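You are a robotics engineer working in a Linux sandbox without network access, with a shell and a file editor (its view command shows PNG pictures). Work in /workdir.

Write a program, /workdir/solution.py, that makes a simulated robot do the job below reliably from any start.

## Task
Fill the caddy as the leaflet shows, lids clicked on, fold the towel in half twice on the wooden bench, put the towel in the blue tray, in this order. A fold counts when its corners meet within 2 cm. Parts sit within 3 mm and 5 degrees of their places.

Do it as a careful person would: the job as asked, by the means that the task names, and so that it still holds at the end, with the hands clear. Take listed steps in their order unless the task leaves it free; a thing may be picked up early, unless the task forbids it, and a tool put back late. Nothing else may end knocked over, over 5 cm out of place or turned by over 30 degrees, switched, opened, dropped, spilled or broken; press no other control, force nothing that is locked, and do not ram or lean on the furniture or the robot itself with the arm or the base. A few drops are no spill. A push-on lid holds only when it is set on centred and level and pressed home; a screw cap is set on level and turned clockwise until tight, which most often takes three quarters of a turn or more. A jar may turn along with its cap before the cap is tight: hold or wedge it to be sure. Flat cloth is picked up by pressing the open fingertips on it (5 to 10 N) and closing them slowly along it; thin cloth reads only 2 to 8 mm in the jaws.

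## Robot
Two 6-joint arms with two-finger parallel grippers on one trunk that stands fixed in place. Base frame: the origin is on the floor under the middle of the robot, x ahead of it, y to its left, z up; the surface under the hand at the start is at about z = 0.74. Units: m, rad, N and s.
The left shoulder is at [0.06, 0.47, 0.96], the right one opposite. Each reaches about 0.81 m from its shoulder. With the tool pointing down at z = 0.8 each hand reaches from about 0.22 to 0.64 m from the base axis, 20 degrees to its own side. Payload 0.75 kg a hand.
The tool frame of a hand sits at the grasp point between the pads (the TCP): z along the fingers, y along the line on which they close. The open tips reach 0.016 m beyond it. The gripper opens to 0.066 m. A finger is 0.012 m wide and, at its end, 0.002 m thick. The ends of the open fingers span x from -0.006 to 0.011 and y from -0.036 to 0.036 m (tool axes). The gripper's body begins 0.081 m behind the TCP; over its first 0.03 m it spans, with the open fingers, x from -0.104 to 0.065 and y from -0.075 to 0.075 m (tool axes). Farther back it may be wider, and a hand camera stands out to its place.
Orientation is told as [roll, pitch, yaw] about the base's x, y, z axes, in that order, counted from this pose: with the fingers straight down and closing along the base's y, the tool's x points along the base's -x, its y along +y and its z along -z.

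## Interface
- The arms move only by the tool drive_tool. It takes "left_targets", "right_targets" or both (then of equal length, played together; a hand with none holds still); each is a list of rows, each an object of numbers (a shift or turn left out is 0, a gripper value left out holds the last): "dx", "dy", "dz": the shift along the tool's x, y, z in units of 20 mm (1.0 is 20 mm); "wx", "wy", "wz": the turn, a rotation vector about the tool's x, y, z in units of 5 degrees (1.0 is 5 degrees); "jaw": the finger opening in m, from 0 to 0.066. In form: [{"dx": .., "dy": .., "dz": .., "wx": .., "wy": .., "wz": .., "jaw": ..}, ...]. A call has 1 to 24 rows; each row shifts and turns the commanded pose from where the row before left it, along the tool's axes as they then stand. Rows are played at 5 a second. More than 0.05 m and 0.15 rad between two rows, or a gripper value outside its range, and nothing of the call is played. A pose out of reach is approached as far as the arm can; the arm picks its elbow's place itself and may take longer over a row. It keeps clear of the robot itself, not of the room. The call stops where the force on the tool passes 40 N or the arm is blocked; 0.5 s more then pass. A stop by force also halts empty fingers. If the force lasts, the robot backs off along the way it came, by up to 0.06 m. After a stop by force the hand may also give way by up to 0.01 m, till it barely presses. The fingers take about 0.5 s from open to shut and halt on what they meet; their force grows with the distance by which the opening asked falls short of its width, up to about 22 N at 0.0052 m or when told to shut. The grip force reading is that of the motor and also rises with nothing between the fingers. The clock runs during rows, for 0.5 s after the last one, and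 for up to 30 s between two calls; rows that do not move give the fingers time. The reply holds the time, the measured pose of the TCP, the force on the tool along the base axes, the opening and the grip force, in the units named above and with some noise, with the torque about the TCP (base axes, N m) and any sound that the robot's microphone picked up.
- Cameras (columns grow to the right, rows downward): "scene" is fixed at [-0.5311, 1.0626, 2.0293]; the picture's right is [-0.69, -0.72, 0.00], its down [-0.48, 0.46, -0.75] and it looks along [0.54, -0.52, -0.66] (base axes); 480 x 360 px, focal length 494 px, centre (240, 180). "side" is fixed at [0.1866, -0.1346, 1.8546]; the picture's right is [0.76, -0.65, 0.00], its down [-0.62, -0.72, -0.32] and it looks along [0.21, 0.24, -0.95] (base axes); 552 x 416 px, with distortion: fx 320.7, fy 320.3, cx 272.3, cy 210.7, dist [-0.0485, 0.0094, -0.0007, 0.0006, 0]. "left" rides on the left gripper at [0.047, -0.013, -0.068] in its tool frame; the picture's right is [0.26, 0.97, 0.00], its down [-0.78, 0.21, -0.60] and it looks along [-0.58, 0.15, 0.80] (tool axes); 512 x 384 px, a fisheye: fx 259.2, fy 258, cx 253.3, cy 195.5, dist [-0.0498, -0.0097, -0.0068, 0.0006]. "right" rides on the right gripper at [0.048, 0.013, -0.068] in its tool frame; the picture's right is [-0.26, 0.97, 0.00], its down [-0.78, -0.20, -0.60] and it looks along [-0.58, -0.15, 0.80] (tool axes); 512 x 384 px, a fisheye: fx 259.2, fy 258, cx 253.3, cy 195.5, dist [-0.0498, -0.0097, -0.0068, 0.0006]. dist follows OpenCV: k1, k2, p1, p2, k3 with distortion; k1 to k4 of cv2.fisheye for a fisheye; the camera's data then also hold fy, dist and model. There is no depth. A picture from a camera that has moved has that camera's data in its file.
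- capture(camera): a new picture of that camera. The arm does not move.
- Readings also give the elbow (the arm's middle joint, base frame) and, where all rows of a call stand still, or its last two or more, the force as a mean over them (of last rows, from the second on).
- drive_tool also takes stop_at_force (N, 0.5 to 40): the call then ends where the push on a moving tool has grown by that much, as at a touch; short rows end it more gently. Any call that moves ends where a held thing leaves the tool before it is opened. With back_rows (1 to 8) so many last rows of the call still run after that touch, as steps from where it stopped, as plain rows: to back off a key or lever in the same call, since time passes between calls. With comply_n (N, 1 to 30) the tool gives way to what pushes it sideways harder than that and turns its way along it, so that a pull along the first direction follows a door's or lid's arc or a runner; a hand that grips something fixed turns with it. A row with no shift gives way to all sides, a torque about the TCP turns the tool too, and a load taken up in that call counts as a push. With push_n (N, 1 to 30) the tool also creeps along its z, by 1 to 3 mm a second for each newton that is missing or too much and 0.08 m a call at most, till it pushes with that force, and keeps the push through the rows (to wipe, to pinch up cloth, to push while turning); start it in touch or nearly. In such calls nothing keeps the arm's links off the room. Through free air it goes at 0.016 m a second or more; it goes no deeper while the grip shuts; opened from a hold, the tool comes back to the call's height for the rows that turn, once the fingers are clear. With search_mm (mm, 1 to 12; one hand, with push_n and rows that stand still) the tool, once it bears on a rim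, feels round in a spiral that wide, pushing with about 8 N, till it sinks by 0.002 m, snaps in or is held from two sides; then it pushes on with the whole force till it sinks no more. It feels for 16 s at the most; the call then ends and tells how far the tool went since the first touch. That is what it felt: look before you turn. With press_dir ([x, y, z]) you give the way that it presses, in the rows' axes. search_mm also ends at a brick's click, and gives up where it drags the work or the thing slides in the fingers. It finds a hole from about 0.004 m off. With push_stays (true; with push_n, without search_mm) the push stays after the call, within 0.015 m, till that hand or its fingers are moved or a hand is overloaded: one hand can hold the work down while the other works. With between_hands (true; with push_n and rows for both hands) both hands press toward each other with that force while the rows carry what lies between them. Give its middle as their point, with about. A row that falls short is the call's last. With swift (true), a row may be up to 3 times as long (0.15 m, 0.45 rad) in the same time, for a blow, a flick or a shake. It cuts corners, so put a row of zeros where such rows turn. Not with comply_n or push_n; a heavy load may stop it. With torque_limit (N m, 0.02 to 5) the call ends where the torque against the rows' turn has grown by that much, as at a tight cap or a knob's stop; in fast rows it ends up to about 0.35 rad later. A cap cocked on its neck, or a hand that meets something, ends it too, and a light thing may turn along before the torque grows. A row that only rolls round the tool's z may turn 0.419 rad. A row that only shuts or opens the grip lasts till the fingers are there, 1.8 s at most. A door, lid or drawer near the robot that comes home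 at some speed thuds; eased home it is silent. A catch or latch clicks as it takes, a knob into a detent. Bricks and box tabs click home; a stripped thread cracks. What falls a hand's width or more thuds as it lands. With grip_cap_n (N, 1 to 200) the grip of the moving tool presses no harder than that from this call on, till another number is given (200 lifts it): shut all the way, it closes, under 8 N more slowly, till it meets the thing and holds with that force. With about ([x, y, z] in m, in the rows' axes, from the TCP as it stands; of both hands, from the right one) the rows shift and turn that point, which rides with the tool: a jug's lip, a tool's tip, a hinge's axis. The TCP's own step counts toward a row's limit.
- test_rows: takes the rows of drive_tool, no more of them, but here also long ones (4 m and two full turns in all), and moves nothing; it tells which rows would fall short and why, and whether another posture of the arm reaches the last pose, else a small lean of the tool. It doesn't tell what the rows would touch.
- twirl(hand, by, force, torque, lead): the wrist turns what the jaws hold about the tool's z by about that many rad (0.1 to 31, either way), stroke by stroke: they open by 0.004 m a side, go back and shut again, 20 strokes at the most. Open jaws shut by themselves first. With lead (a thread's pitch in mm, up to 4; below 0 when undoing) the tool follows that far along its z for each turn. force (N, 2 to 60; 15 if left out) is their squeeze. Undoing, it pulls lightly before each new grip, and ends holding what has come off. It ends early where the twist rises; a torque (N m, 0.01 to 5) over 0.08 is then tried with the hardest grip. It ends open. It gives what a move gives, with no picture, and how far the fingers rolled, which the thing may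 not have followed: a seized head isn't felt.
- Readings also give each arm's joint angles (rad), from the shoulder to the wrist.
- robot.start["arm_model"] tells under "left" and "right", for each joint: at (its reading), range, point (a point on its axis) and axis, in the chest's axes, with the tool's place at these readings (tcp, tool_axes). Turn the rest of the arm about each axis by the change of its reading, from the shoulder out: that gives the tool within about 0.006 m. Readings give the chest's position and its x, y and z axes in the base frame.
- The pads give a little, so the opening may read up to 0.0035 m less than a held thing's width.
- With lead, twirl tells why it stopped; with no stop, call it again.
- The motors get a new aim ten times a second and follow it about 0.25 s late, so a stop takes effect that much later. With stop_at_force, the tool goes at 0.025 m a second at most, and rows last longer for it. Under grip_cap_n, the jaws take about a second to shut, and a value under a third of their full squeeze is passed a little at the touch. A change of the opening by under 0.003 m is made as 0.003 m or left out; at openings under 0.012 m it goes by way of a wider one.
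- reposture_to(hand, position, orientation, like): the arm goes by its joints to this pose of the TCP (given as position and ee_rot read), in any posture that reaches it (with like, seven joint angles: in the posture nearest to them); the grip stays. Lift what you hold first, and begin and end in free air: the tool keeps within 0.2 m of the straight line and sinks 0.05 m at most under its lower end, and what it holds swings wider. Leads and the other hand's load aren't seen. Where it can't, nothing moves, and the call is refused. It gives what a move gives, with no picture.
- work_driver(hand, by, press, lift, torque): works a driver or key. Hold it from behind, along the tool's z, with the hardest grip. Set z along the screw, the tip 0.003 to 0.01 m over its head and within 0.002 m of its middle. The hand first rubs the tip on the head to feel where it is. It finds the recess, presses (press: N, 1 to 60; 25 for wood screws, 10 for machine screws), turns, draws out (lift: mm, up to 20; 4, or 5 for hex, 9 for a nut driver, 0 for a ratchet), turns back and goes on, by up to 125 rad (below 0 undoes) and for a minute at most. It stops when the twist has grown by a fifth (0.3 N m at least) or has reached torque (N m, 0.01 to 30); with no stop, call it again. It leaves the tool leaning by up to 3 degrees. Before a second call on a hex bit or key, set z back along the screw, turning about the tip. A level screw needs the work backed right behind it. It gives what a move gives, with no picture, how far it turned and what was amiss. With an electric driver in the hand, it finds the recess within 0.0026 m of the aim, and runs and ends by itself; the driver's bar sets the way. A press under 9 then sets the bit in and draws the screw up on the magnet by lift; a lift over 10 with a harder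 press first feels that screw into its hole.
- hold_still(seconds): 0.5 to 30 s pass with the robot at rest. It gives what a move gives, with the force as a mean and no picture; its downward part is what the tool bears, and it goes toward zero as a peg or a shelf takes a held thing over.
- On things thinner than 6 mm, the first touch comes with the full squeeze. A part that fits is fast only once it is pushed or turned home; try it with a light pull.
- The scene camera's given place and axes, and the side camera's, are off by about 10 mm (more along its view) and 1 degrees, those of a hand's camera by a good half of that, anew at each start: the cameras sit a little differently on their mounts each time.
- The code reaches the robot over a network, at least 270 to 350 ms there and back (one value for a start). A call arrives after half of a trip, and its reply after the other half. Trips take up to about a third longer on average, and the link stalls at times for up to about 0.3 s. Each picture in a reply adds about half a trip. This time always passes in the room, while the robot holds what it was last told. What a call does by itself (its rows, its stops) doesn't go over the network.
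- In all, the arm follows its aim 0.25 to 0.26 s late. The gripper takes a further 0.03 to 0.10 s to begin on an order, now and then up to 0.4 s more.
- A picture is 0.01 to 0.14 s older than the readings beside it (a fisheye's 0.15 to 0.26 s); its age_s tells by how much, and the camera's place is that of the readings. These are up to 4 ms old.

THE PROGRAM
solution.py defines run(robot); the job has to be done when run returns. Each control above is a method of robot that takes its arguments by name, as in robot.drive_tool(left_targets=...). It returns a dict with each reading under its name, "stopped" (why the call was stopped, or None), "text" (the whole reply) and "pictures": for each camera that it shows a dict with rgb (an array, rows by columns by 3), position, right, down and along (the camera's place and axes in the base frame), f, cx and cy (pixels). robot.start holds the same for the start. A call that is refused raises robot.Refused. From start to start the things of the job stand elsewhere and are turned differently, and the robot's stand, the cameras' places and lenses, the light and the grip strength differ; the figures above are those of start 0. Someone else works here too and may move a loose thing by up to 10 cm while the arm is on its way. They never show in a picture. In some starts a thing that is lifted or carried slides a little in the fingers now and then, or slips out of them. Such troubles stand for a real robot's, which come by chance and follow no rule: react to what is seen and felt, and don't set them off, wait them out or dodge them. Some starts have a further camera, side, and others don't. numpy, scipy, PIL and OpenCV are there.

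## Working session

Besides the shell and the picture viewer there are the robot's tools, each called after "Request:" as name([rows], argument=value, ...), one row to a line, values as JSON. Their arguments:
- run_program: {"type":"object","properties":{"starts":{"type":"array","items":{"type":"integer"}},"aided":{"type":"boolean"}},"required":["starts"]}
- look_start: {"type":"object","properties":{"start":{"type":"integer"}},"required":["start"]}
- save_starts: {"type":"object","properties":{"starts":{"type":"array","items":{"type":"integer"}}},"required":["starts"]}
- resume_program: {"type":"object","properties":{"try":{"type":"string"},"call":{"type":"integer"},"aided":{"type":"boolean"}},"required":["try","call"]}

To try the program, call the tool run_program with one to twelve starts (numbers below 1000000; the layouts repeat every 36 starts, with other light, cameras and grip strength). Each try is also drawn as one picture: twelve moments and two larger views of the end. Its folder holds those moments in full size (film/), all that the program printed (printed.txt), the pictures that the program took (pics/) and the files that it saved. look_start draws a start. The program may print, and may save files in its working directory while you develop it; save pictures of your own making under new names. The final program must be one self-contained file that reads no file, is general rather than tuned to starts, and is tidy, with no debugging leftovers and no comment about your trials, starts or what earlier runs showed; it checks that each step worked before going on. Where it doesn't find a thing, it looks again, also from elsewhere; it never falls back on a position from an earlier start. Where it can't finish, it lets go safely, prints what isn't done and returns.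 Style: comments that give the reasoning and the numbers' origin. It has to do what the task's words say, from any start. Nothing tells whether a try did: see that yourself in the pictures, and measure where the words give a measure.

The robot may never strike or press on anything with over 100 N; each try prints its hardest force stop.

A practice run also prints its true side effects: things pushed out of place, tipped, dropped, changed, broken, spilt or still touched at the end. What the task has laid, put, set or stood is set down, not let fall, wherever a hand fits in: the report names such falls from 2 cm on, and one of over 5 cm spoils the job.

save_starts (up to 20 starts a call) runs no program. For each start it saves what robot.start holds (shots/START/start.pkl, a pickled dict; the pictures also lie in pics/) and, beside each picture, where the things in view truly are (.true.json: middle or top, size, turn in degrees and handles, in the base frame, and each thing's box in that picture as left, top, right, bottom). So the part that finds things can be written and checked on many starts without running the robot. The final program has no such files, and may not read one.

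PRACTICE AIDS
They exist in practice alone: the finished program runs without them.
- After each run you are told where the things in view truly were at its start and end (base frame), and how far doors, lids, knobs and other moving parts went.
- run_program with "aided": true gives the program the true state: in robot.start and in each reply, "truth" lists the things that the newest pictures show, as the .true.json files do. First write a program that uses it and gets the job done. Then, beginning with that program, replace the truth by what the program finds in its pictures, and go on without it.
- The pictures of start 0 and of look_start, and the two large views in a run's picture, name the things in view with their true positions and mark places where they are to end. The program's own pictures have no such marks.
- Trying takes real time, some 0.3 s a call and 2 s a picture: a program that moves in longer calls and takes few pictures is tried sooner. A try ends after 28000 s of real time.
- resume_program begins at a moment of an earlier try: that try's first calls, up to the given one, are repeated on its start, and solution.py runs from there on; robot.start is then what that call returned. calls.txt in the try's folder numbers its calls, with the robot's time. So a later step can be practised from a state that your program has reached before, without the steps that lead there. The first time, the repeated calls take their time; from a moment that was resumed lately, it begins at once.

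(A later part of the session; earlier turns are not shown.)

```bash
cd /workdir; cat src/a_base.py
```

```text
import copy
import functools
import math

import cv2
import numpy as np
from scipy.optimize import least_squares
from scipy.spatial.transform import Rotation

DEG = math.pi / 180
UP = np.array([0.0, 0.0, 1.0])
BENCH_Z = 0.74
OPEN = 0.066    # widest opening of the jaws
TIP = 0.016     # the fingertips reach this far beyond the TCP
TOOL_DOWN = np.diag([-1.0, 1.0, -1.0])
SIDE = {'left': 1, 'right': -1}


class Trouble(Exception):
    """A step cannot be finished; the text says why."""


# ---------------------------------------------------------------- geometry

def turn(vector):
    return cv2.Rodrigues(np.array(vector, float))[0]


def turns(vectors):
    return Rotation.from_rotvec(vectors).as_matrix()


def turn_of(matrix):
    return Rotation.from_matrix(matrix).as_rotvec()


def about_z(angle):
    return turn(UP * angle)


def along(angle):
    return np.array([math.cos(angle), math.sin(angle), 0.0])


def angle_of(vector):
    return math.atan2(vector[1], vector[0])


def wrap(angle, period=2 * math.pi):
    return (angle + period / 2) % period - period / 2


def unit(vector):
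    return vector / (np.linalg.norm(vector, axis=-1, keepdims=True) + 1e-12)


def either(found, expected):
    return expected if found is None else found


def at_height(point, z):
    return np.array([point[0], point[1], z])


def tool_axes(yaw=0.0, lean=0.0, towards=None):
    """Fingers down and turned by yaw, then leaned so that they point towards that bearing."""
    towards = yaw if towards is None else towards
    return turn(np.cross(along(towards), UP) * lean) @ about_z(yaw) @ TOOL_DOWN


def between(first, last, count, jaw):
    """So many rows (position, axes, jaw) that lead evenly from one pose to the other."""
    twist = turn_of(last[1] @ first[1].T)
    return [(first[0] + (last[0] - first[0]) * t, turn(twist * t) @ first[1], jaw)
            for t in np.arange(1, count + 1) / count]


class Camera:
    """A hand camera (OpenCV's fisheye model) at a place."""

    def __init__(self, lens, position, axes):
        self.lens, self.position, self.axes = lens, position, axes
        self.focal = np.array([lens['f'], lens['fy']])
        self.centre = np.array([lens['cx'], lens['cy']])

    def moved(self, shift=0.0, twist=(0.0, 0.0, 0.0)):
        return Camera(self.lens, self.position + shift, turn(twist) @ self.axes)

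    def _stretch(self, angle):
        square, k = np.minimum(angle, 1.35) ** 2, self.lens['dist']   # the series fails past 1.35 rad
        return 1 + square * (k[0] + square * (k[1] + square * (k[2] + square * k[3])))

    def project(self, points):
        local = (points - self.position) @ self.axes
        radius = np.hypot(local[..., 0], local[..., 1]) + 1e-12
        angle = np.arctan2(radius, local[..., 2])
        return local[..., :2] * (angle * self._stretch(angle) / radius)[..., None] * self.focal + self.centre

    def rays(self, pixels):
        flat = (np.asarray(pixels, float) - self.centre) / self.focal
        angle = radius = np.linalg.norm(flat, axis=-1, keepdims=True) + 1e-12
        for _ in range(10):
            angle = radius / self._stretch(angle)
        return np.concatenate([flat * np.sin(angle) / radius, np.cos(angle)], -1) @ self.axes.T

    def on_plane(self, pixels, z=BENCH_Z):
        rays = self.rays(pixels)
        return self.position + rays * (z - self.position[2]) / np.minimum(rays[..., 2:], -1e-3)


def sample(image, pixels, border=cv2.BORDER_REPLICATE):
    """The image's values at these pixel places (any array of them), interpolated."""
    flat = np.asarray(pixels, np.float32).reshape(-1, 2)
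    count = len(flat)
    rows = np.resize(flat, (count // 1000 + 1, 1000, 2))    # remap takes under 32767 a side
    values = cv2.remap(image, rows, None, cv2.INTER_LINEAR, borderMode=border)
    return values.reshape(-1, *image.shape[2:])[:count].reshape(pixels.shape[:-1] + image.shape[2:])


def fill_hull(mask, pixels, value=1):
    corners = np.round(np.clip(pixels, -3000, 3000) * 8).astype(np.int32).reshape(-1, 2)
    cv2.fillConvexPoly(mask, cv2.convexHull(corners), value, shift=3)


def grow(mask, pixels):
    """The mask widened by so many pixels, or narrowed if the number is negative."""
    disc = cv2.getStructuringElement(cv2.MORPH_ELLIPSE, (2 * abs(pixels) + 1,) * 2)
    return (cv2.dilate if pixels > 0 else cv2.erode)(mask.astype(np.uint8), disc) > 0


# ---------------------------------------------------------------- the gripper as its own camera sees it

def finger_edges():
    """Points and directions along the outline of the open fingers' ends, and each one's side."""
    corners = np.array([[[8.61, 1, 16], [14.67, 14.03, -14]],       # mm, tool axes, from the pad's face;
                        [[8.61, 0, 16], [-1.31, 0, 16]],            # measured in the hand cameras' pictures
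                        [[-1.31, 0, 16], [-11.78, 2.75, -14]]]) / 1000 + [0, OPEN / 2, 0]
    steps = np.linspace(0.15, 0.85, 9)[:, None]
    points = np.vstack([a + (b - a) * steps for a, b in corners])
    ways = np.repeat(unit(corners[:, 1] - corners[:, 0]) * [[-1], [1], [1]], len(steps), 0)
    mirror = [1, -1, 1]
    return np.vstack([points * mirror, points]), np.vstack([ways * mirror, ways]), np.repeat([-1, 1], len(points))


def find_mount(picture, side):
    """The camera's true place on the gripper (tool axes), from the black fingers' outline."""
    axes = np.array([[0.256 * side, 0.967, 0], [-0.776, 0.205 * side, -0.596], [-0.576, 0.153 * side, 0.803]]).T
    told = Camera(picture, np.array([0.0475, -0.0126 * side, -0.0685]), Rotation.from_matrix(axes).as_matrix())
    light = cv2.GaussianBlur(picture['rgb'].astype(np.float32), (0, 0), 0.7).max(-1)
    points, ways, sides = finger_edges()

    def outline(x):
        camera = told.moved(x[:3], x[3:])
        pixels = camera.project(points)
        tangent = unit(camera.project(points + ways * 1e-3) - pixels)
        return pixels, tangent[:, ::-1] * [-1, 1] * sides[:, None]

    # Mounts are off by 5 mm or so, which is many pixels at this range: search a grid first.
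    grid = np.mgrid[-20:21:2, -20:21:2, -24:25:3].reshape(3, -1).T / 1000
    normals = outline(np.zeros(6))[1][::2]
    pixels = told.project(points[::2] - grid[:, None])
    soft = np.log(cv2.GaussianBlur(light, (0, 0), 1.5) + 15)
    contrast = sample(soft, pixels + 4 * normals) - sample(soft, pixels - 4 * normals)
    x = np.r_[grid[np.argmax(contrast.sum(1))], 0, 0, 0]
    for span in (8, 4, 2):
        pixels, normals = outline(x)
        steps = np.arange(-span - 1.5, span + 1.51, 0.25)
        profile = sample(light, pixels[:, None] + normals[:, None] * steps[:, None])
        rise = (profile[:, 6:] - profile[:, :-6]) / (profile[:, :-6] + 60) ** 0.3
        found = pixels + normals * steps[3:-3][np.argmax(rise, 1), None]
        x = least_squares(lambda x: np.r_[((outline(x)[0] - found) * normals).sum(1), x[:3] * 43, x[3:] * 250],
                          x, loss='soft_l1', x_scale=1e-3).x
    return told.moved(x[:3], x[3:])


# Sections through a finger from its tip back: z, x from and to, y from and to (mm, from the pad's face).
FINGER = np.array([[16, -1.5, 8.7, 0, 1.5], [-14, -12, 14.8, 2, 14.2], [-42, -21, 25, 5, 29], [-70, -30, 27, 8, 40]])


def finger_sections(opening):
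    """Corners of the sections of both fingers (finger, section, corner, xyz) in tool axes."""
    one = np.array([[[x, y + opening * 500, z] for x in (x0, x1) for y in (y0, y1)] for z, x0, x1, y0, y1 in FINGER])
    return np.array([one, one * [1, -1, 1]]) / 1000


def hidden_pixels(mount, opening, shape):
    """Where a hand camera sees its own fingers, or nothing as the lens's circle ends."""
    mask = np.zeros(shape, np.uint8)
    for finger in finger_sections(opening):
        for a, b in zip(finger, finger[1:]):
            for t in (0, 0.25, 0.5, 0.75):
                fill_hull(mask, mount.project(np.vstack([a + (b - a) * t, a + (b - a) * (t + 0.25)])))
    rows, columns = np.indices(shape)
    return (mask > 0) | (np.hypot(columns - mount.centre[0], rows - mount.centre[1]) > 0.96 * mount.focal[0])


# ---------------------------------------------------------------- the arms

# Friction holds a joint until its command is this far ahead (measured by stepping to and fro).
PLAY = np.array([0.27, 0.40, 0.30, 0.08, 0.06, 0.22]) * DEG
SHOULDER_PLAY = 1.25 * DEG      # for each metre of reach, as the shoulder's friction grows with its load
STIFFNESS = np.array([250, 250, 227, 100, 70, 70])    # N m per rad, measured by pressing on the bench
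LOWEST_ELBOW = np.array([0.302, 0.047])     # out and up from the shoulder at that joint's end (from the arm's model)
FOREARM = 0.30
SPARE_REACH = 0.018     # kept for droop and control


def camera_place(picture):
    axes = np.array([picture['right'], picture['down'], picture['along']]).T
    return np.array(picture['position']), Rotation.from_matrix(axes).as_matrix()


def step_between(first, second):
    """The shift and the turn from one pose to the other, in the axes of the first."""
    return first[1].T @ (second[0] - first[0]), turn_of(first[1].T @ second[1])


def as_row(shift, twist):
    return dict(zip(('dx', 'dy', 'dz', 'wx', 'wy', 'wz'), map(float, (*(shift / 0.02), *(twist / (5 * DEG))))))


class Arm:
    """One arm: its kinematics, its last readings and what is known about their error."""

    def __init__(self, robot, name):
        start = robot.start
        self.robot, self.name, self.side = robot, name, SIDE[name]
        self.shoulder = np.array([0.06, 0.47 * self.side, 0.96])
        model = start['arm_model'][name]
        self.real = [i for i, axis in enumerate(model['axis']) if np.linalg.norm(axis) > 0.5]   # one is a dummy
        self.joint_axes, self.joint_points, self.zero, self.limits = (
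            np.array(model[key], float)[self.real] for key in ('axis', 'point', 'at', 'range'))
        chest = np.array(start['chest position'])
        self.joint_points += chest
        self.tool = np.array(model['tcp']) + chest, Rotation.from_matrix(np.array(model['tool_axes']).T).as_matrix()
        self.hand_length = np.linalg.norm(np.cross(self.tool[0] - self.joint_points[4], self.joint_axes[4]))
        self.mount = find_mount(start['pictures'][name], self.side)
        self.wrist_error = np.zeros(3)
        self.wood = None
        self.read(start)
        position, axes = camera_place(start['pictures'][name])
        self.from_camera = axes.T @ (self.reading[0] - position), axes.T @ self.reading[1]
        self.jaw, self.droop = OPEN, np.zeros(6)
        self.halt()
        self.command = self.reading[0], TOOL_DOWN    # the hands start out told to point straight down

    def read(self, reply):
        def value(key):
            return np.array(reply[f'{self.name}_{key}'], float)
        self.reading = value('position'), Rotation.from_euler('xyz', value('ee_rot')).as_matrix() @ TOOL_DOWN
        self.joints, self.force = value('joint angles')[self.real], value('contact_force')
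        self.opening = float(value('opening'))

    def read_camera(self, picture):
        """A picture tells the newest pose; the arm creeps on for a moment after a move."""
        position, axes = camera_place(picture)
        self.reading = position + axes @ self.from_camera[0], axes @ self.from_camera[1]

    def forward(self, joints):
        """The tool's position, axes and Jacobian at these joint angles."""
        axes, shift, spins, pivots = np.eye(3), np.zeros(3), [], []
        for axis, point, angle in zip(self.joint_axes, self.joint_points, joints - self.zero):
            spins.append(axes @ axis)
            pivots.append(axes @ point + shift)
            step = turn(axis * angle)
            shift, axes = shift + axes @ (point - step @ point), axes @ step
        position = axes @ self.tool[0] + shift
        return position, axes @ self.tool[1], np.vstack([np.cross(spins, position - pivots).T, np.array(spins).T])

    def inverse(self, position, axes, joints):
        """Joint angles near the given ones for this pose, and whether they reach it."""
        for _ in range(30):
            here, facing, jacobian = self.forward(joints)
            error = np.r_[position - here, turn_of(axes @ facing.T)]
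            if np.abs(error).max() < 2e-5:
                return joints, True
            step = np.linalg.solve(jacobian.T @ jacobian + 1e-5 * np.eye(6), jacobian.T @ error)
            joints = joints + step / max(1.0, np.abs(step).max() / 0.4)
        return joints, False

    def wrist_axes(self, joints):
        return self.forward(joints)[2][3:, 3:].T

    def skew(self, joints):
        """The turn from the read to the true tool axes. It acts like offsets of the three wrist joints."""
        first, second, third = map(turn, self.wrist_axes(joints) * self.wrist_error[:, None])
        return first @ second @ third

    @property
    def position(self):
        return self.reading[0]

    @property
    def axes(self):
        return self.skew(self.joints) @ self.reading[1]

    def solve(self, position, axes, joints):
        """The joint readings at which the tool truly has this pose, and whether the arm gets there."""
        for _ in range(2):
            joints, reached = self.inverse(position, self.skew(joints).T @ axes, joints)
        return joints, reached

    def spare_reach(self, position, axes):
        """How much farther out the wrist could go than it is in this true pose."""
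        skew = about_z(angle_of(position - self.shoulder) - angle_of(self.position - self.shoulder))
        skew = skew @ self.skew(self.joints) @ skew.T
        wrist = position - skew.T @ axes[:, 2] * self.hand_length - self.shoulder
        wrist = np.array([math.hypot(*wrist[:2]), wrist[2]])
        if angle_of(wrist) > angle_of(LOWEST_ELBOW):
            return np.linalg.norm(LOWEST_ELBOW) + FOREARM - np.linalg.norm(wrist)
        return FOREARM - np.linalg.norm(wrist - LOWEST_ELBOW) if wrist[0] > LOWEST_ELBOW[0] else FOREARM

    def leaned(self, position, axes, way=None):
        """These axes, with the fingers leaned along that way (or outward) just enough to reach the position."""
        way = unit((position - self.shoulder) * [1, 1, 0]) if way is None else way
        for lean in np.arange(0, 60 * DEG, DEG):
            leaning = turn(np.cross(way, UP) * lean) @ axes
            if self.spare_reach(position, leaning) >= SPARE_REACH:
                break
        return leaning

    def row(self, position, axes, jaw, push=0.0):
        """The drive_tool row to this true pose, pressing down with so many newtons.

        The command leads each joint by its friction, its droop and what it gives under the push.
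        """
        joints, _ = self.solve(position, axes, self.aim)
        play = np.maximum(PLAY, np.eye(6)[1] * SHOULDER_PLAY * math.hypot(*(position - self.shoulder)[:2]))
        self.lead = np.clip(self.lead + 20 * (joints - self.aim), -play, play)
        jacobian = self.forward(joints)[2]
        extra = jacobian @ (self.lead + self.droop - push * jacobian[2] / STIFFNESS)
        steps = step_between(self.command, (position + extra[:3], turn(extra[3:]) @ self.skew(joints).T @ axes))
        # A row may step 0.05 m and 0.15 rad; what is left over goes into the next one.
        shift, twist = (step / max(1.0, np.linalg.norm(step) / most) for step, most in zip(steps, (0.049, 0.147)))
        self.command = self.command[0] + self.command[1] @ shift, self.command[1] @ turn(twist)
        self.aim, self.goal, self.jaw = joints, (position, axes), jaw
        return {**as_row(shift, twist), 'jaw': float(jaw)}

    def meets_body(self, joints):
        """Whether the robot keeps the hand out of this posture, or out of a press from it, to spare its own body."""
        position, axes, _ = self.forward(joints)
        if position[0] > 0.30:
            return False
        poses = [self.command, (np.array([0.36, position[1], 0.95]), axes), (position - [0.009, 0, 0.01], axes)]
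        rows = [as_row(*step_between(*pair)) for pair in zip(poses, poses[1:])]
        return "robot's body" in self.robot.test_rows(**{f'{self.name}_targets': rows})['text']

    def learn_droop(self):
        """In free air, whatever the joints miss their aim by is droop, unless the robot has cut a command short."""
        joints, _ = self.inverse(*self.reading, self.joints)
        missed = self.droop + self.aim - joints
        self.droop, self.aim = np.clip(missed, -3 * DEG, 3 * DEG), joints
        if (missed != self.droop).any():
            extra = self.forward(joints)[2] @ (self.lead + self.droop)
            self.command = self.reading[0] + extra[:3], turn(extra[3:]) @ self.reading[1]

    def halt(self):
        """After a stop the robot takes the measured pose as its command."""
        self.command, self.goal, self.lead = self.reading, (self.position, self.axes), np.zeros(6)
        self.aim, _ = self.inverse(*self.reading, self.joints)

    def path(self, *poses, step=0.035, jaw=None, rest=1):
        """Rows (position, axes, jaw) straight on through these poses; axes of None stay as they are."""
        position, axes = self.goal
        rows = []
        for target, facing in poses:
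            twist = np.zeros(3) if facing is None else turn_of(facing @ axes.T)
            count = max(1, math.ceil(np.linalg.norm(target - position) / step), math.ceil(np.linalg.norm(twist) / 0.11))
            rows += between((position, axes), (target, turn(twist) @ axes), count, self.jaw if jaw is None else jaw)
            position, axes, _ = rows[-1]
        return rows + rows[-1:] * rest


# ---------------------------------------------------------------- pictures

def wood_colour(colours):
    """The yellowest of the common colours on the bench: the towel, tray and leaflet are all bluer than wood."""
    blues = np.arange(-1.2, 0.4, 0.01)
    shares = np.array([np.mean(np.abs(colours[:, 1] - blue) < 0.05) for blue in blues])
    first = np.argmax(shares > min(0.12, 0.9 * shares.max()))
    blue = blues[first + np.argmax(shares[first:first + 15])]
    return np.median(colours[np.abs(colours[:, 1] - blue) < 0.08], 0)


class View:
    """A hand camera's picture with the arm's state at that moment.

    Its tint holds log(R/G), log(B/G) and the mean log brightness, all relative to the bench's wood,
    so that they don't depend on the light or on the camera's colour cast.
    """

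    def __init__(self, arm, picture):
        self.arm, self.joints, self.reading, self.opening = arm, arm.joints, arm.reading, arm.opening
        self.rgb = picture['rgb']
        self.hidden = hidden_pixels(arm.mount, arm.opening, self.rgb.shape[:2])
        self.place(arm.axes)
        logs = np.log(cv2.GaussianBlur(self.rgb.astype(np.float32), (0, 0), 0.8) + 8)
        colours = np.dstack([logs[..., 0] - logs[..., 1], logs[..., 2] - logs[..., 1], logs.mean(-1)])
        if arm.wood is None:
            bench = self.camera.project(np.mgrid[0.3:0.8:0.005, -0.58:0.6:0.005, BENCH_Z:1].reshape(3, -1).T)
            shown = sample((~self.hidden).astype(np.float32), bench, cv2.BORDER_CONSTANT) > 0.99
            arm.wood = wood_colour(sample(colours, bench[shown]))
        self.wood = arm.wood
        for width in (1.3, 1.0, 0.7):
            near = colours[(np.abs(colours - self.wood) < np.array([0.09, 0.15, 0.45]) * width).all(-1) & ~self.hidden]
            if len(near) > 3000:
                self.wood = np.median(near, 0)
        self.tint = (colours - self.wood).astype(np.float32)

    def place(self, axes):
        self.axes = axes
        mount = self.arm.mount
        self.camera = Camera(mount.lens, self.reading[0] + axes @ mount.position, axes @ mount.axes)

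    def hide(self, points):
        """Leaves out what lies behind the thing that these points span."""
        mask = self.hidden.astype(np.uint8)
        fill_hull(mask, self.camera.project(points))
        self.hidden = mask > 0

    def clear(self):
        """1 where an edge can be measured: away from the fingers and the picture's rim."""
        return np.pad(~grow(self.hidden, 3)[3:-3, 3:-3], 3).astype(np.float32)

    def smooth(self):
        return cv2.GaussianBlur(self.rgb.astype(np.float32), (0, 0), 0.7)

    def contrast(self):
        """The colour gradient's products xx, xy and yy, scaled so that faint edges count nearly as much as hard ones."""
        soft = cv2.GaussianBlur(self.smooth, (0, 0), 1.0)
        down, right = np.gradient(soft, axis=(0, 1))
        tensor = np.dstack([(a * b).sum(-1) for a, b in ((right, right), (right, down), (down, down))])
        return tensor * self.clear[..., None] / (np.sqrt(tensor[..., :1] + tensor[..., 2:]) + 3) ** 1.3

    def paints(self):
        """For each paint, 1 where it shows and -1 where it doesn't. The limits hold 98 in 100 of its pixels."""
        red, blue, light = np.moveaxis(self.tint, -1, 0)
        warm = (red > 0.14) & (red < 0.55)
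        rules = {'red': red > 0.55,
                 'blue': (red < -0.12) & (blue > 0.58),
                 'yellow': (np.abs(red) < 0.14) & (blue < -0.65) & (light > -1.2),
                 'orange': warm & (blue < -0.8) & (light > blue - 0.05),
                 'brown': warm & (blue < -0.25) & (light < np.minimum(blue - 0.05, -0.8)),
                 'white': (red > -0.36) & (red < -0.03) & (blue > 0.12) & (blue < 0.55) & (light > -0.9),
                 'caddy': (red + 0.27 * blue > 0.07) & (red < 0.4) & (np.abs(blue) < 0.5) & (light < 0.05),
                 'hollow': light < cv2.GaussianBlur(light, (0, 0), 14) - 0.1,
                 'wood': self.is_wood()}
        return {paint: np.where(rule, 1.0, -1.0) for paint, rule in rules.items()}

    def is_wood(self):
        red, blue, light = np.moveaxis(self.tint, -1, 0)
        return (np.abs(red) < 0.085) & (np.abs(blue) < 0.17) & (np.abs(light) < 0.6) & ~self.hidden

    def at(self, points, image):
        """What this image of the view holds where these points show; 0 where they cannot be seen."""
        image = np.where(self.hidden if image.ndim == 2 else self.hidden[..., None], 0, image).astype(np.float32)
        return sample(image, self.camera.project(points), cv2.BORDER_CONSTANT)


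# ---------------------------------------------------------------- the robot

class Rig:
    """The robot's controls, in true poses."""

    def __init__(self, robot):
        self.robot = robot
        self.left, self.right = self.arms = [Arm(robot, name) for name in SIDE]
        self.text = ''

    def call(self, control, **arguments):
        reply = getattr(self.robot, control)(**arguments)
        for arm in self.arms:
            arm.read(reply)
        self.text += reply['text']
        return reply

    def play(self, paths, free=True, **options):
        """Plays the arms' paths together. False if the robot stopped short."""
        self.text = ''
        length = max(map(len, paths.values()))
        for first in range(0, length, 24):
            rows = {f'{arm.name}_targets': [arm.row(*path[min(i, len(path) - 1)])
                                            for i in range(first, min(first + 24, length))]
                    for arm, path in paths.items()}
            if self.call('drive_tool', **rows, **options)['stopped'] or 'out of reach' in self.text:
                for arm in paths:
                    arm.halt()
                return False
        if free:
            for arm in paths:
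                arm.learn_droop()
        return True

    def move(self, arm, *poses, step=0.035, jaw=None, rest=1, **options):
        return self.play({arm: arm.path(*poses, step=step, jaw=jaw, rest=rest)}, **options)

    def grip(self, arms, openings):
        """Works the fingers through these openings while the arms stay as they are. False if cut short."""
        self.text = ''
        rows = [{'jaw': float(jaw)} for jaw in openings]
        stopped = self.call('drive_tool', **{f'{arm.name}_targets': rows for arm in arms})['stopped']
        for arm in arms:
            arm.jaw = rows[-1]['jaw']
            if stopped:
                arm.halt()
        return not stopped

    def look(self, arm):
        picture = self.robot.capture(camera=arm.name)['pictures'][arm.name]
        arm.read_camera(picture)
        return View(arm, picture)
```

```bash
cd /workdir; cat src/e_clothsee.py src/f_cloth.py
```

```text
# ---------------------------------------------------------------- seeing the towel and the tray

TOWEL = np.array([0.32, 0.46])      # spread out, along x and y
TRAY = np.array([0.286, 0.216])     # outside of its rim
TRAY_RIM, TRAY_FLOOR = 0.77, 0.745


class Patch:
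    """A level rectangle: its middle, the bearing of its first side, and its size."""

    def __init__(self, middle, bearing, size):
        self.middle, self.bearing, self.size = middle, bearing, np.array(size)
        self.ways = np.array([along(bearing), along(bearing + 90 * DEG)])

    def grid(self, step):
        first, second = (np.arange(-round(side / step / 2), round(side / step / 2) + 1) * step for side in self.size)
        return self.middle + first[:, None, None] * self.ways[0] + second[:, None] * self.ways[1]


def tray_evidence(view):
    """1 where the view shows the tray's blue, -1 elsewhere."""
    return np.where((view.tint[..., 0] < -0.36) & (view.tint[..., 1] > 0.6), 1.0, -1.0)


def cloth_evidence(view):
    """1 where the view shows cloth, whose white and red are both bluer than wood; -1 on wood or the tray."""
    red, blue, light = np.moveaxis(view.tint, -1, 0)
    evidence = np.where(light > -1.1, np.clip((blue - 0.17) / 0.1, -1, 1), 0)
    return np.where(tray_evidence(view) > 0, -1, evidence)


def find_patch(views, evidence, guess, slack, swing):
    """The rectangle near the guess that is best filled with the evidence and best framed by its lack."""
    step, frame = 0.003, 5
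    images = [evidence(view) for view in views]
    inner = tuple(np.round(guess.size[::-1] / step).astype(int) // 2 * 2 + 1)
    outer = tuple(side + 2 * frame for side in inner)
    best = None
    for bearing in guess.bearing + np.arange(-swing, swing + 1e-6, 1.5 * DEG):
        points = Patch(guess.middle, bearing, guess.size + 2 * (slack + frame * step)).grid(step)
        votes = np.clip(sum(view.at(points, image) for view, image in zip(views, images)), -1, 1)
        inside, whole = (cv2.boxFilter(votes, -1, box, normalize=False, borderType=cv2.BORDER_CONSTANT)
                         for box in (inner, outer))
        filled = inside / np.prod(inner)
        score = filled - 0.5 * (whole - inside) / (np.prod(outer) - np.prod(inner))
        cell = np.unravel_index(np.argmax(score), score.shape)
        if best is None or score[cell] > best[0]:
            best = score[cell], filled[cell], Patch(points[cell], bearing, guess.size)
    return best[2] if best[1] > 0.45 else None


def cloth_end(view, point, way, expected, slack=0.035):
    """How far the cloth reaches from the point along that way; None unless its edge shows against the ground."""
    reach = np.arange(expected - slack, expected + slack, 0.001)
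    points = point + reach[:, None, None] * way + np.linspace(-0.012, 0.012, 9)[:, None] * np.cross(UP, way)
    profile = view.at(points, cloth_evidence(view)).mean(1)
    drop = np.convolve(profile, np.repeat([-1, 1], 8) / 16, 'valid')     # over 8 mm on either side
    if drop.max() < 0.6:
        return None
    return reach[np.argmax(drop) + 8] - 0.0005


def halfway(view, point, way, length):
    """The point moved along that way to halfway between the cloth's two edges; None if neither shows."""
    ahead, behind = (cloth_end(view, point, sign * way, length / 2) for sign in (1, -1))
    shifts = [sign * (end - length / 2) for sign, end in ((1, ahead), (-1, behind)) if end is not None]
    return point + way * np.mean(shifts) if shifts else None


def same_spot(far_view, point, near_view):
    """Where the near view shows the bit of cloth that the far view shows at this point, by its checks.

    The checks repeat every 40 mm, so the search stays within 16 mm.
    """
    span, size = 16, 0.11
    pattern = []
    for view, side in ((far_view, size), (near_view, size + span / 500)):
        points = Patch(point, 0.0, (side, side)).grid(0.001)
        cloth = view.at(points, cloth_evidence(view)) > 0.5
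        if cloth.mean() < 0.15:
            return None
        red = np.minimum(view.at(points, view.tint[..., 0]), 0.35)
        pattern.append(np.where(cloth, red - red[cloth].mean(), 0).astype(np.float32))
    match = cv2.matchTemplate(pattern[1], pattern[0], cv2.TM_CCORR_NORMED)
    cell = np.array(np.unravel_index(np.argmax(match), match.shape))
    same_spot.debug = match.max(), cell - span  #D
    if match.max() < 0.25 or np.abs(cell - span).max() == span:
        return None
    return point + np.r_[cell - span, 0] / 1000


def cloth_corner(view, corner, first, second, slack=0.035):
    """The cloth's corner near this one, from its two edges, whose outward ways are given; None if one is hidden."""
    for _ in range(2):
        for way, other in ((first, second), (second, first)):
            end = cloth_end(view, corner - other * 0.035, way, 0.0, slack)
            if end is None:
                return None
            corner = corner + way * end
    return corner


# ---------------------------------------------------------------- handling cloth

PINCH = 0.040       # opening for a pinch from above: the pleat is then deep enough to hold
EDGE_PINCH = 0.055  # opening for a pinch at an edge; with less, the corners flop over when it is laid down
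CLOTH_PUSH = 9.0    # newtons on the fingertips
AHEAD = np.array([1.0, 0.0, 0.0])


def tips_at(point, axes):
    """The pose that has the fingertips at this point."""
    return point - axes[:, 2] * TIP, axes


def holding(arm, tips, axes):
    """The pose that has the fingertips at this point, leaned as little as the arm's reach allows."""
    return tips_at(tips, arm.leaned(tips + UP * TIP, axes))


def holds_cloth(*arms):
    return all(arm.opening > 0.0008 for arm in arms)    # a layer reads 1 mm


def release_cloth(rig, arms):
    """Opens a little, so that the fingers don't spread the cloth, and draws them out along their length."""
    rig.grip(arms, [0.024] * 3)
    rig.play({arm: arm.path((arm.goal[0] - arm.goal[1][:, 2] * 0.06, None), step=0.012, rest=0) for arm in arms})


def pinch(rig, places, width, slide=None, push=CLOTH_PUSH):
    """Presses the open fingertips on the cloth and shuts them slowly. places: arm -> (tips' point, axes).

    With slide, the hand moves that way as it shuts, so that one finger stays put and the other sweeps to it.
    True if every hand has cloth after a short lift; else they let go.
    """
    arms = list(places)

    def above(arm, height):
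        point, axes = places[arm]
        return tips_at(at_height(point, BENCH_Z + height), axes)

    for height, step in ((0.02, 0.015), (0.016, 0.01)):
        rig.play({arm: arm.path(above(arm, height), step=step, jaw=width) for arm in arms})
    rig.play({arm: arm.path(above(arm, 0), step=0.005, rest=0) + [(*above(arm, 0), width, push / 2)] * 2
              for arm in arms}, free=False)
    # The cloth's thickness and the height's error are now in the reading: push on from there.
    poses = {arm: (at_height(arm.goal[0], arm.position[2]), arm.goal[1]) for arm in arms}
    for arm in arms: show(rig,arm,'touch')  #D
    rig.play({arm: [(*poses[arm], width, push)] for arm in arms}, free=False)

    def row(arm, jaw, force):
        return poses[arm][0] + (0 if slide is None else slide * (width - jaw) / 2), poses[arm][1], jaw, force

    jaws = [*np.arange(width - 0.0035, 0, -0.0035), 0, 0, 0]    # smaller steps than 3 mm are left out
    for _ in range(3):      # cloth that shifts between the pads can stop the call
        if rig.play({arm: [row(arm, jaw, push) for jaw in jaws] for arm in arms}, free=False):
            break
        jaws = [jaw for jaw in jaws if jaw < max(arm.opening for arm in arms)] + [0]
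    for arm in arms: show(rig,arm,'shut')  #D
    rig.play({arm: [row(arm, 0, push / 2)] + arm.path((row(arm, 0, 0)[0] + UP * 0.02, None), step=0.007)
              for arm in arms})
    if holds_cloth(*arms):
        return True
    rig.play({arm: arm.path(above(arm, 0.008), step=0.01) for arm in arms})
    release_cloth(rig, arms)
    return False


def pinch_edge(rig, arm, point, outward, tilt, gap):
    """Takes all layers at the edge near this point: one fingertip starts on the bench and sweeps them to the other.

    The tilt makes up for the layers under the inner fingertip. Returns where the edge lay,
    or None if it wasn't there or wasn't caught.
    """
    width, ahead = EDGE_PINCH, np.cross(outward, UP)
    ahead *= np.sign(ahead[0])
    axes = turn(np.cross(UP, outward) * tilt) @ tool_axes(angle_of(ahead))
    axes = arm.leaned(at_height(point - outward * width, BENCH_Z + TIP), axes, ahead)
    rig.move(arm, tips_at(at_height(point + outward * (gap - width / 2), BENCH_Z + 0.05), axes), jaw=width, rest=2)
    rig.robot.tag='hover'  #D
    end = cloth_end(rig.look(arm), at_height(point, BENCH_Z + 0.002), outward, 0.0)
    print('edge',end)  #D
    if end is None:
        return None
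    point = point + outward * end
    return point if pinch(rig, {arm: (point + outward * (gap - width / 2), axes)}, width, -outward, 8.0) else None


def lay_down(rig, ends, way, hanging, lean):
    """Lays hanging cloth flat, so that it trails along that way. ends: arm -> (where the tips end, upright axes).

    The hem first meets the ground at a shallow angle, so that every layer trails the same way;
    then the hands sink no faster than they draw, which keeps the cloth from piling up.
    """
    def pose(arm, back, height, share=0.0):
        end, axes = ends[arm]
        return holding(arm, at_height(end + way * back, BENCH_Z + height), turn(np.cross(way, UP) * lean * share) @ axes)

    rig.play({arm: arm.path(pose(arm, hanging + 0.06, hanging + 0.03), step=0.015, rest=6) for arm in ends})
    paths = {}
    for arm in ends:
        stops = [arm.goal, pose(arm, hanging - 0.03, hanging - 0.025), pose(arm, 0.05, 0.045, 0.4), pose(arm, 0, 0.012, 1)]
        paths[arm] = [row for a, b, count in zip(stops, stops[1:], (8, 11, 5)) for row in between(a, b, count, 0.0)]
    rig.play(paths)
    snap(rig,'laid',*ends)  #D
    release_cloth(rig, list(ends))
```

```bash
cd /workdir; cat src/g_towel.py src/i_run.py
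```

```text
# ---------------------------------------------------------------- folding the towel

STRIP = np.array([0.16, 0.46])      # the towel after the first fold
PACKET = np.array([0.16, 0.225])    # and after the second, which takes up some length
TRIES = 3


def find_towel_and_tray(rig):
    """The spread towel lies in the middle of the bench and the tray on its right, give or take 0.15 m."""
    for shift in ((0, 0, 0), (0.03, 0.06, 0.05), (0, -0.05, 0.08)):
        views = survey(rig, shift)
        towel = find_patch(views, cloth_evidence, Patch(rig.bench + [-0.08, 0, 0.002], 0, TOWEL), 0.14, 15 * DEG)
        tray = find_patch(views[1::2], tray_evidence,
                          Patch(at_height(rig.bench - [0.14, 0.365, 0], TRAY_RIM), 0, TRAY), 0.16, 30 * DEG)
        if towel and tray:
            return towel, tray
    raise Trouble(f"the {'tray' if towel else 'towel'} is nowhere to be seen")


def find_near(rig, what, arms, evidence, guess, slack, swing):
    """Finds a patch from where the hands are, or else from higher up. Returns it and the views."""
    for rise in (0.0, 0.07, 0.07):
        if rise:
            rig.play({arm: arm.path(holding(arm, arm.goal[0] + UP * rise, arm.goal[1]), rest=2) for arm in arms})
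        views = {arm: rig.look(arm) for arm in arms}
        patch = find_patch(list(views.values()), evidence, guess, slack, swing)
        if patch:
            return patch, views
        slack, swing = slack + 0.06, swing + 9 * DEG
    raise Trouble(f'the {what} is nowhere to be seen')


def hem_axes(arm, bearing):
    """The fingers close along the towel's short side; the left hand leans away from the caddy beside it."""
    return tool_axes(bearing - arm.side * 90 * DEG, 15 * DEG if arm.side > 0 else 0.0, bearing + 90 * DEG)


def pinch_midline(rig, towel):
    """Takes the towel halfway along both short sides. Returns the two points, or None."""
    ahead, across = towel.ways
    points = {arm: towel.middle + across * arm.side * (TOWEL[1] / 2 - 0.032) for arm in rig.arms}
    axes = {arm: hem_axes(arm, towel.bearing) for arm in rig.arms}
    # From high up a hand sees both long edges; from low down it sees to the millimetre where it is on the checks.
    rig.play({arm: arm.path(holding(arm, at_height(points[arm], 0.97), tool_axes(towel.bearing - arm.side * 90 * DEG)),
                            rest=2) for arm in rig.arms})
    rig.robot.tag='high'  #D
    high = {arm: rig.look(arm) for arm in rig.arms}
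    there = find_patch(list(high.values()), cloth_evidence, towel, 0.06, 3 * DEG)
    print('towel shift',there and there.middle-towel.middle,there and (there.bearing-towel.bearing)/DEG)  #D
    if there is None or np.linalg.norm(there.middle - towel.middle) > 0.025:     # it has been moved
        return None
    middles = {arm: halfway(high[arm], points[arm], ahead, TOWEL[0]) for arm in rig.arms}
    if all(middle is None for middle in middles.values()):
        return None
    points = {arm: either(middles[arm], points[arm]) for arm in rig.arms}
    rig.play({arm: arm.path(holding(arm, at_height(points[arm], 0.815), axes[arm]), jaw=PINCH, rest=2)
              for arm in rig.arms})
    rig.robot.tag='low'  #D
    points = {arm: either(same_spot(high[arm], points[arm], rig.look(arm)), points[arm]) for arm in rig.arms}
    return points if pinch(rig, {arm: (points[arm], axes[arm]) for arm in rig.arms}, PINCH) else None


def strip_place(towel, tray, caddy):
    """The middle of the first fold: level with the tray, no nearer than the hands can lean, and with
    room for a finger between the strip's ends and the tray and the caddy, as far as these leave any."""
    right = tray.grid(0.01)[..., 1].max() + 0.03 + TOWEL[1] / 2
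    left = surfaces([caddy])[:, 1].min() - 0.02 - TOWEL[1] / 2
    y = np.clip(towel.middle[1], right, left) if right < left else max(0.4 * left + 0.6 * right, right - 0.012)
    return np.array([max(0.31, tray.middle[0] - 0.09), y, BENCH_Z])


def first_fold(rig, caddy):
    """Lifts the towel by its midline, so that the halves hang together, and lays it down with the fold nearest."""
    for _ in range(TRIES):
        towel, tray = find_towel_and_tray(rig)
        log_towel(rig,'start')  #D
        points = pinch_midline(rig, towel)
        if points:
            rig.play({arm: arm.path(holding(arm, at_height(points[arm], 0.905), hem_axes(arm, towel.bearing)),
                                    step=0.015, rest=0) for arm in rig.arms})
            break
        rig.play({arm: arm.path(holding(arm, at_height(arm.goal[0], 0.97), arm.goal[1])) for arm in rig.arms})
    else:
        raise Trouble('the towel cannot be picked up')
    half = np.linalg.norm(points[rig.left] - points[rig.right]) / 2 - 0.002
    fold = strip_place(towel, tray, caddy)
    lay_down(rig, {arm: (fold + [0, arm.side * half, 0], hem_axes(arm, 0.0)) for arm in rig.arms}, AHEAD, 0.14, 25 * DEG)
    rig.play({arm: arm.path(holding(arm, fold + [0.02, arm.side * 0.17, 0.19], TOOL_DOWN), jaw=OPEN, rest=2)
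              for arm in rig.arms})
    log_towel(rig,'fold 1')  #D
    return Patch(fold + [0.055, 0, 0.002], 0, STRIP), tray


def second_fold(rig, strip, tray):
    """The right hand takes the strip's right end and lays it on the left one, corner on corner."""
    left, right = rig.arms
    inset, gap = 0.080, 0.004   # taken midway between hem and fold; nearer the hem, the end comes to lie askew
    for _ in range(TRIES):
        rig.robot.tag='strip'  #D
        strip, views = find_near(rig, 'folded towel', rig.arms, cloth_evidence, strip, 0.05, 9 * DEG)
        ahead, across = strip.ways
        corners = {arm: strip.middle + ahead * STRIP[0] / 2 + across * arm.side * STRIP[1] / 2 for arm in rig.arms}
        corners = {arm: either(cloth_corner(views[arm], corner, ahead, across * arm.side), corner)
                   for arm, corner in corners.items()}
        across = unit(corners[left] - corners[right])
        ahead = np.cross(across, UP)
        rig.move(left, (np.array([corners[left][0] - 0.12, 0.22, 0.95]), tool_axes(-30 * DEG)))
        edge = pinch_edge(rig, right, corners[right] - ahead * inset, -across, 1.5 * DEG, gap)
        print('two jaw',right.opening)  #D
        if edge is not None:
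            break
        rig.move(right, holding(right, at_height(strip.middle - across * 0.17 - ahead * 0.035, 0.93), TOOL_DOWN), jaw=OPEN)
    else:
        raise Trouble("the towel's end cannot be picked up")
    axes = tool_axes(angle_of(ahead))

    def tips(point, z):
        return holding(right, at_height(point, z), axes)

    # The right hand doesn't reach the left end, so it first draws the strip along to beside the tray.
    held = edge + across * (EDGE_PINCH - gap)
    drawn = max(0.0, corners[left][1] - (tray.middle[1] + TRAY[1] / 2 + PACKET[1] + 0.04))
    snap(rig,'held',right)  #D
    rig.move(right, (at_height(held - across * 0.04, 0.80), axes), (at_height(held - across * (drawn - 0.12), 0.985), axes),
             step=0.012, rest=2)
    snap(rig,'up')  #D
    if not holds_cloth(right):
        raise Trouble('the towel slipped out of the fingers')
    corner = corners[left] - across * drawn
    rig.move(left, holding(left, at_height(corner - ahead * 0.10 + across * 0.05, 0.90), tool_axes(-30 * DEG)), rest=2)
    rig.robot.tag='static'  #D
    corner = either(cloth_corner(rig.look(left), corner, ahead, across, 0.06), corner)
    rig.move(left, (np.array([0.33, 0.30, 0.98]), tool_axes(-30 * DEG)))
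    offset = ahead * (inset - 0.004) + across * (EDGE_PINCH - 0.005)    # from the fingertips to the held corner
    rig.move(right, tips(corner - offset - across * 0.20, 0.95), tips(corner - offset - across * 0.12, 0.90),
             step=0.012, rest=2)
    # The right hand's own view has the same error as its reach.
    corner = either(cloth_corner(rig.look(right), corner, ahead, across, 0.02), corner)
    end = corner - offset
    rig.move(right, tips(end - across * 0.04, 0.82), tips(end, 0.758), step=0.012, rest=2)
    snap(rig,'laid',right)  #D
    rig.grip([right], [0.01, 0.02, 0.03, 0.03])
    rig.move(right, tips(end + across * 0.01, 0.754), tips(end + across * 0.06, 0.754), step=0.01, rest=0)   # smooths it
    packet = Patch(corner - across * PACKET[1] / 2 - ahead * PACKET[0] / 2, angle_of(ahead), PACKET)
    rig.move(right, (right.goal[0] + UP * 0.06, None), tips(packet.middle - ahead * 0.04, 0.93), jaw=0.03, rest=0)
    rig.move(right, right.goal, jaw=OPEN, rest=2)
    snap(rig,'fold 2')  #D
    return packet


def put_in_tray(rig, packet, tray):
    """Draws the towel over the tray's rim by its last fold. Hanging free, its layers would fan out."""
    right, gap = rig.right, 0.006
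    for _ in range(TRIES):
        rig.robot.tag='packet'  #D
        packet, views = find_near(rig, 'folded towel', [right], cloth_evidence, packet, 0.07, 12 * DEG)
        ahead, across = packet.ways
        length = either(cloth_end(views[right], packet.middle, across, PACKET[1] / 2), PACKET[1] / 2)
        rig.move(right, holding(right, at_height(tray.middle + [-0.06, 0.06, 0], 0.95), TOOL_DOWN), rest=2)
        rig.robot.tag='tray'  #D
        tray, _ = find_near(rig, 'tray', [right], tray_evidence, tray, 0.11, 12 * DEG)
        edge = pinch_edge(rig, right, packet.middle - across * PACKET[1] / 2, -across, 3 * DEG, gap)
        if edge is not None:
            break
        rig.move(right, holding(right, at_height(packet.middle - ahead * 0.04, 0.93), TOOL_DOWN), jaw=OPEN, rest=2)
    else:
        raise Trouble('the folded towel cannot be picked up')
    held = edge + across * (EDGE_PINCH - gap)
    trailing = (packet.middle - held) @ across + length
    print('four jaw',right.opening,'trail',trailing); snap(rig,'held',right)  #D
    line = tray.middle + tray.ways[0] * np.clip((held - tray.middle) @ tray.ways[0], -0.03, 0.03)

    def tips(point, z, bearing=tray.bearing):
        return holding(right, at_height(point, z), tool_axes(bearing))

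    # The open end has to drop in clear of the left wall, which is 0.103 m from the middle.
    end = 0.103 - 0.014 - trailing
    rig.move(right, tips(held - across * 0.015, 0.79, packet.bearing), tips(held - across * 0.06, 0.84, packet.bearing),
             tips(line + tray.ways[1] * 0.02, 0.84), tips(line + tray.ways[1] * end, TRAY_FLOOR + 0.033), step=0.012)
    snap(rig,'across',right)  #D
    rig.move(right, tips(line + tray.ways[1] * max(end + 0.005, -0.08), TRAY_FLOOR + 0.016), step=0.008)
    release_cloth(rig, [right])
    rig.move(right, (at_height(tray.middle - AHEAD * 0.09, 0.93), TOOL_DOWN), jaw=OPEN, rest=2)
    snap(rig,'in tray',right)  #D


# ---------------------------------------------------------------- the job

def let_go(rig, filler):
    """Sets down what the hands hold and takes them up, clear of the work."""
    try:
        if filler.item:
            filler.put_down()
        arms = [arm for arm in rig.arms if arm.jaw < 0.001 and not filler.item]     # shut on the towel
        if arms:
            rig.play({arm: arm.path(holding(arm, at_height(arm.goal[0], BENCH_Z + 0.035), arm.goal[1]), step=0.012)
                      for arm in arms}, free=False)
            release_cloth(rig, arms)
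        rig.play({arm: arm.path(holding(arm, at_height(arm.goal[0], max(arm.goal[0][2], 0.95)), arm.goal[1]), step=0.015)
                  for arm in rig.arms})
    except (Trouble, rig.robot.Refused) as trouble:
        print(f'The hands could not be cleared: {trouble}.')


def run(robot):
    rig = Rig(robot)
    filler = Filler(rig)
    undone = ['filling the caddy', 'the first fold', 'the second fold', 'putting the towel in the tray']
    try:
        filler.fill()
        undone.pop(0)
        strip, tray = first_fold(rig, filler.caddy)
        undone.pop(0)
        packet = second_fold(rig, strip, tray)
        undone.pop(0)
        put_in_tray(rig, packet, tray)
        print('Done: the caddy is filled and the folded towel lies in the tray.')
    except (Trouble, robot.Refused) as trouble:
        print(f"Stopped, as {trouble}. Not done: {', '.join(undone)}.")
        let_go(rig, filler)
```

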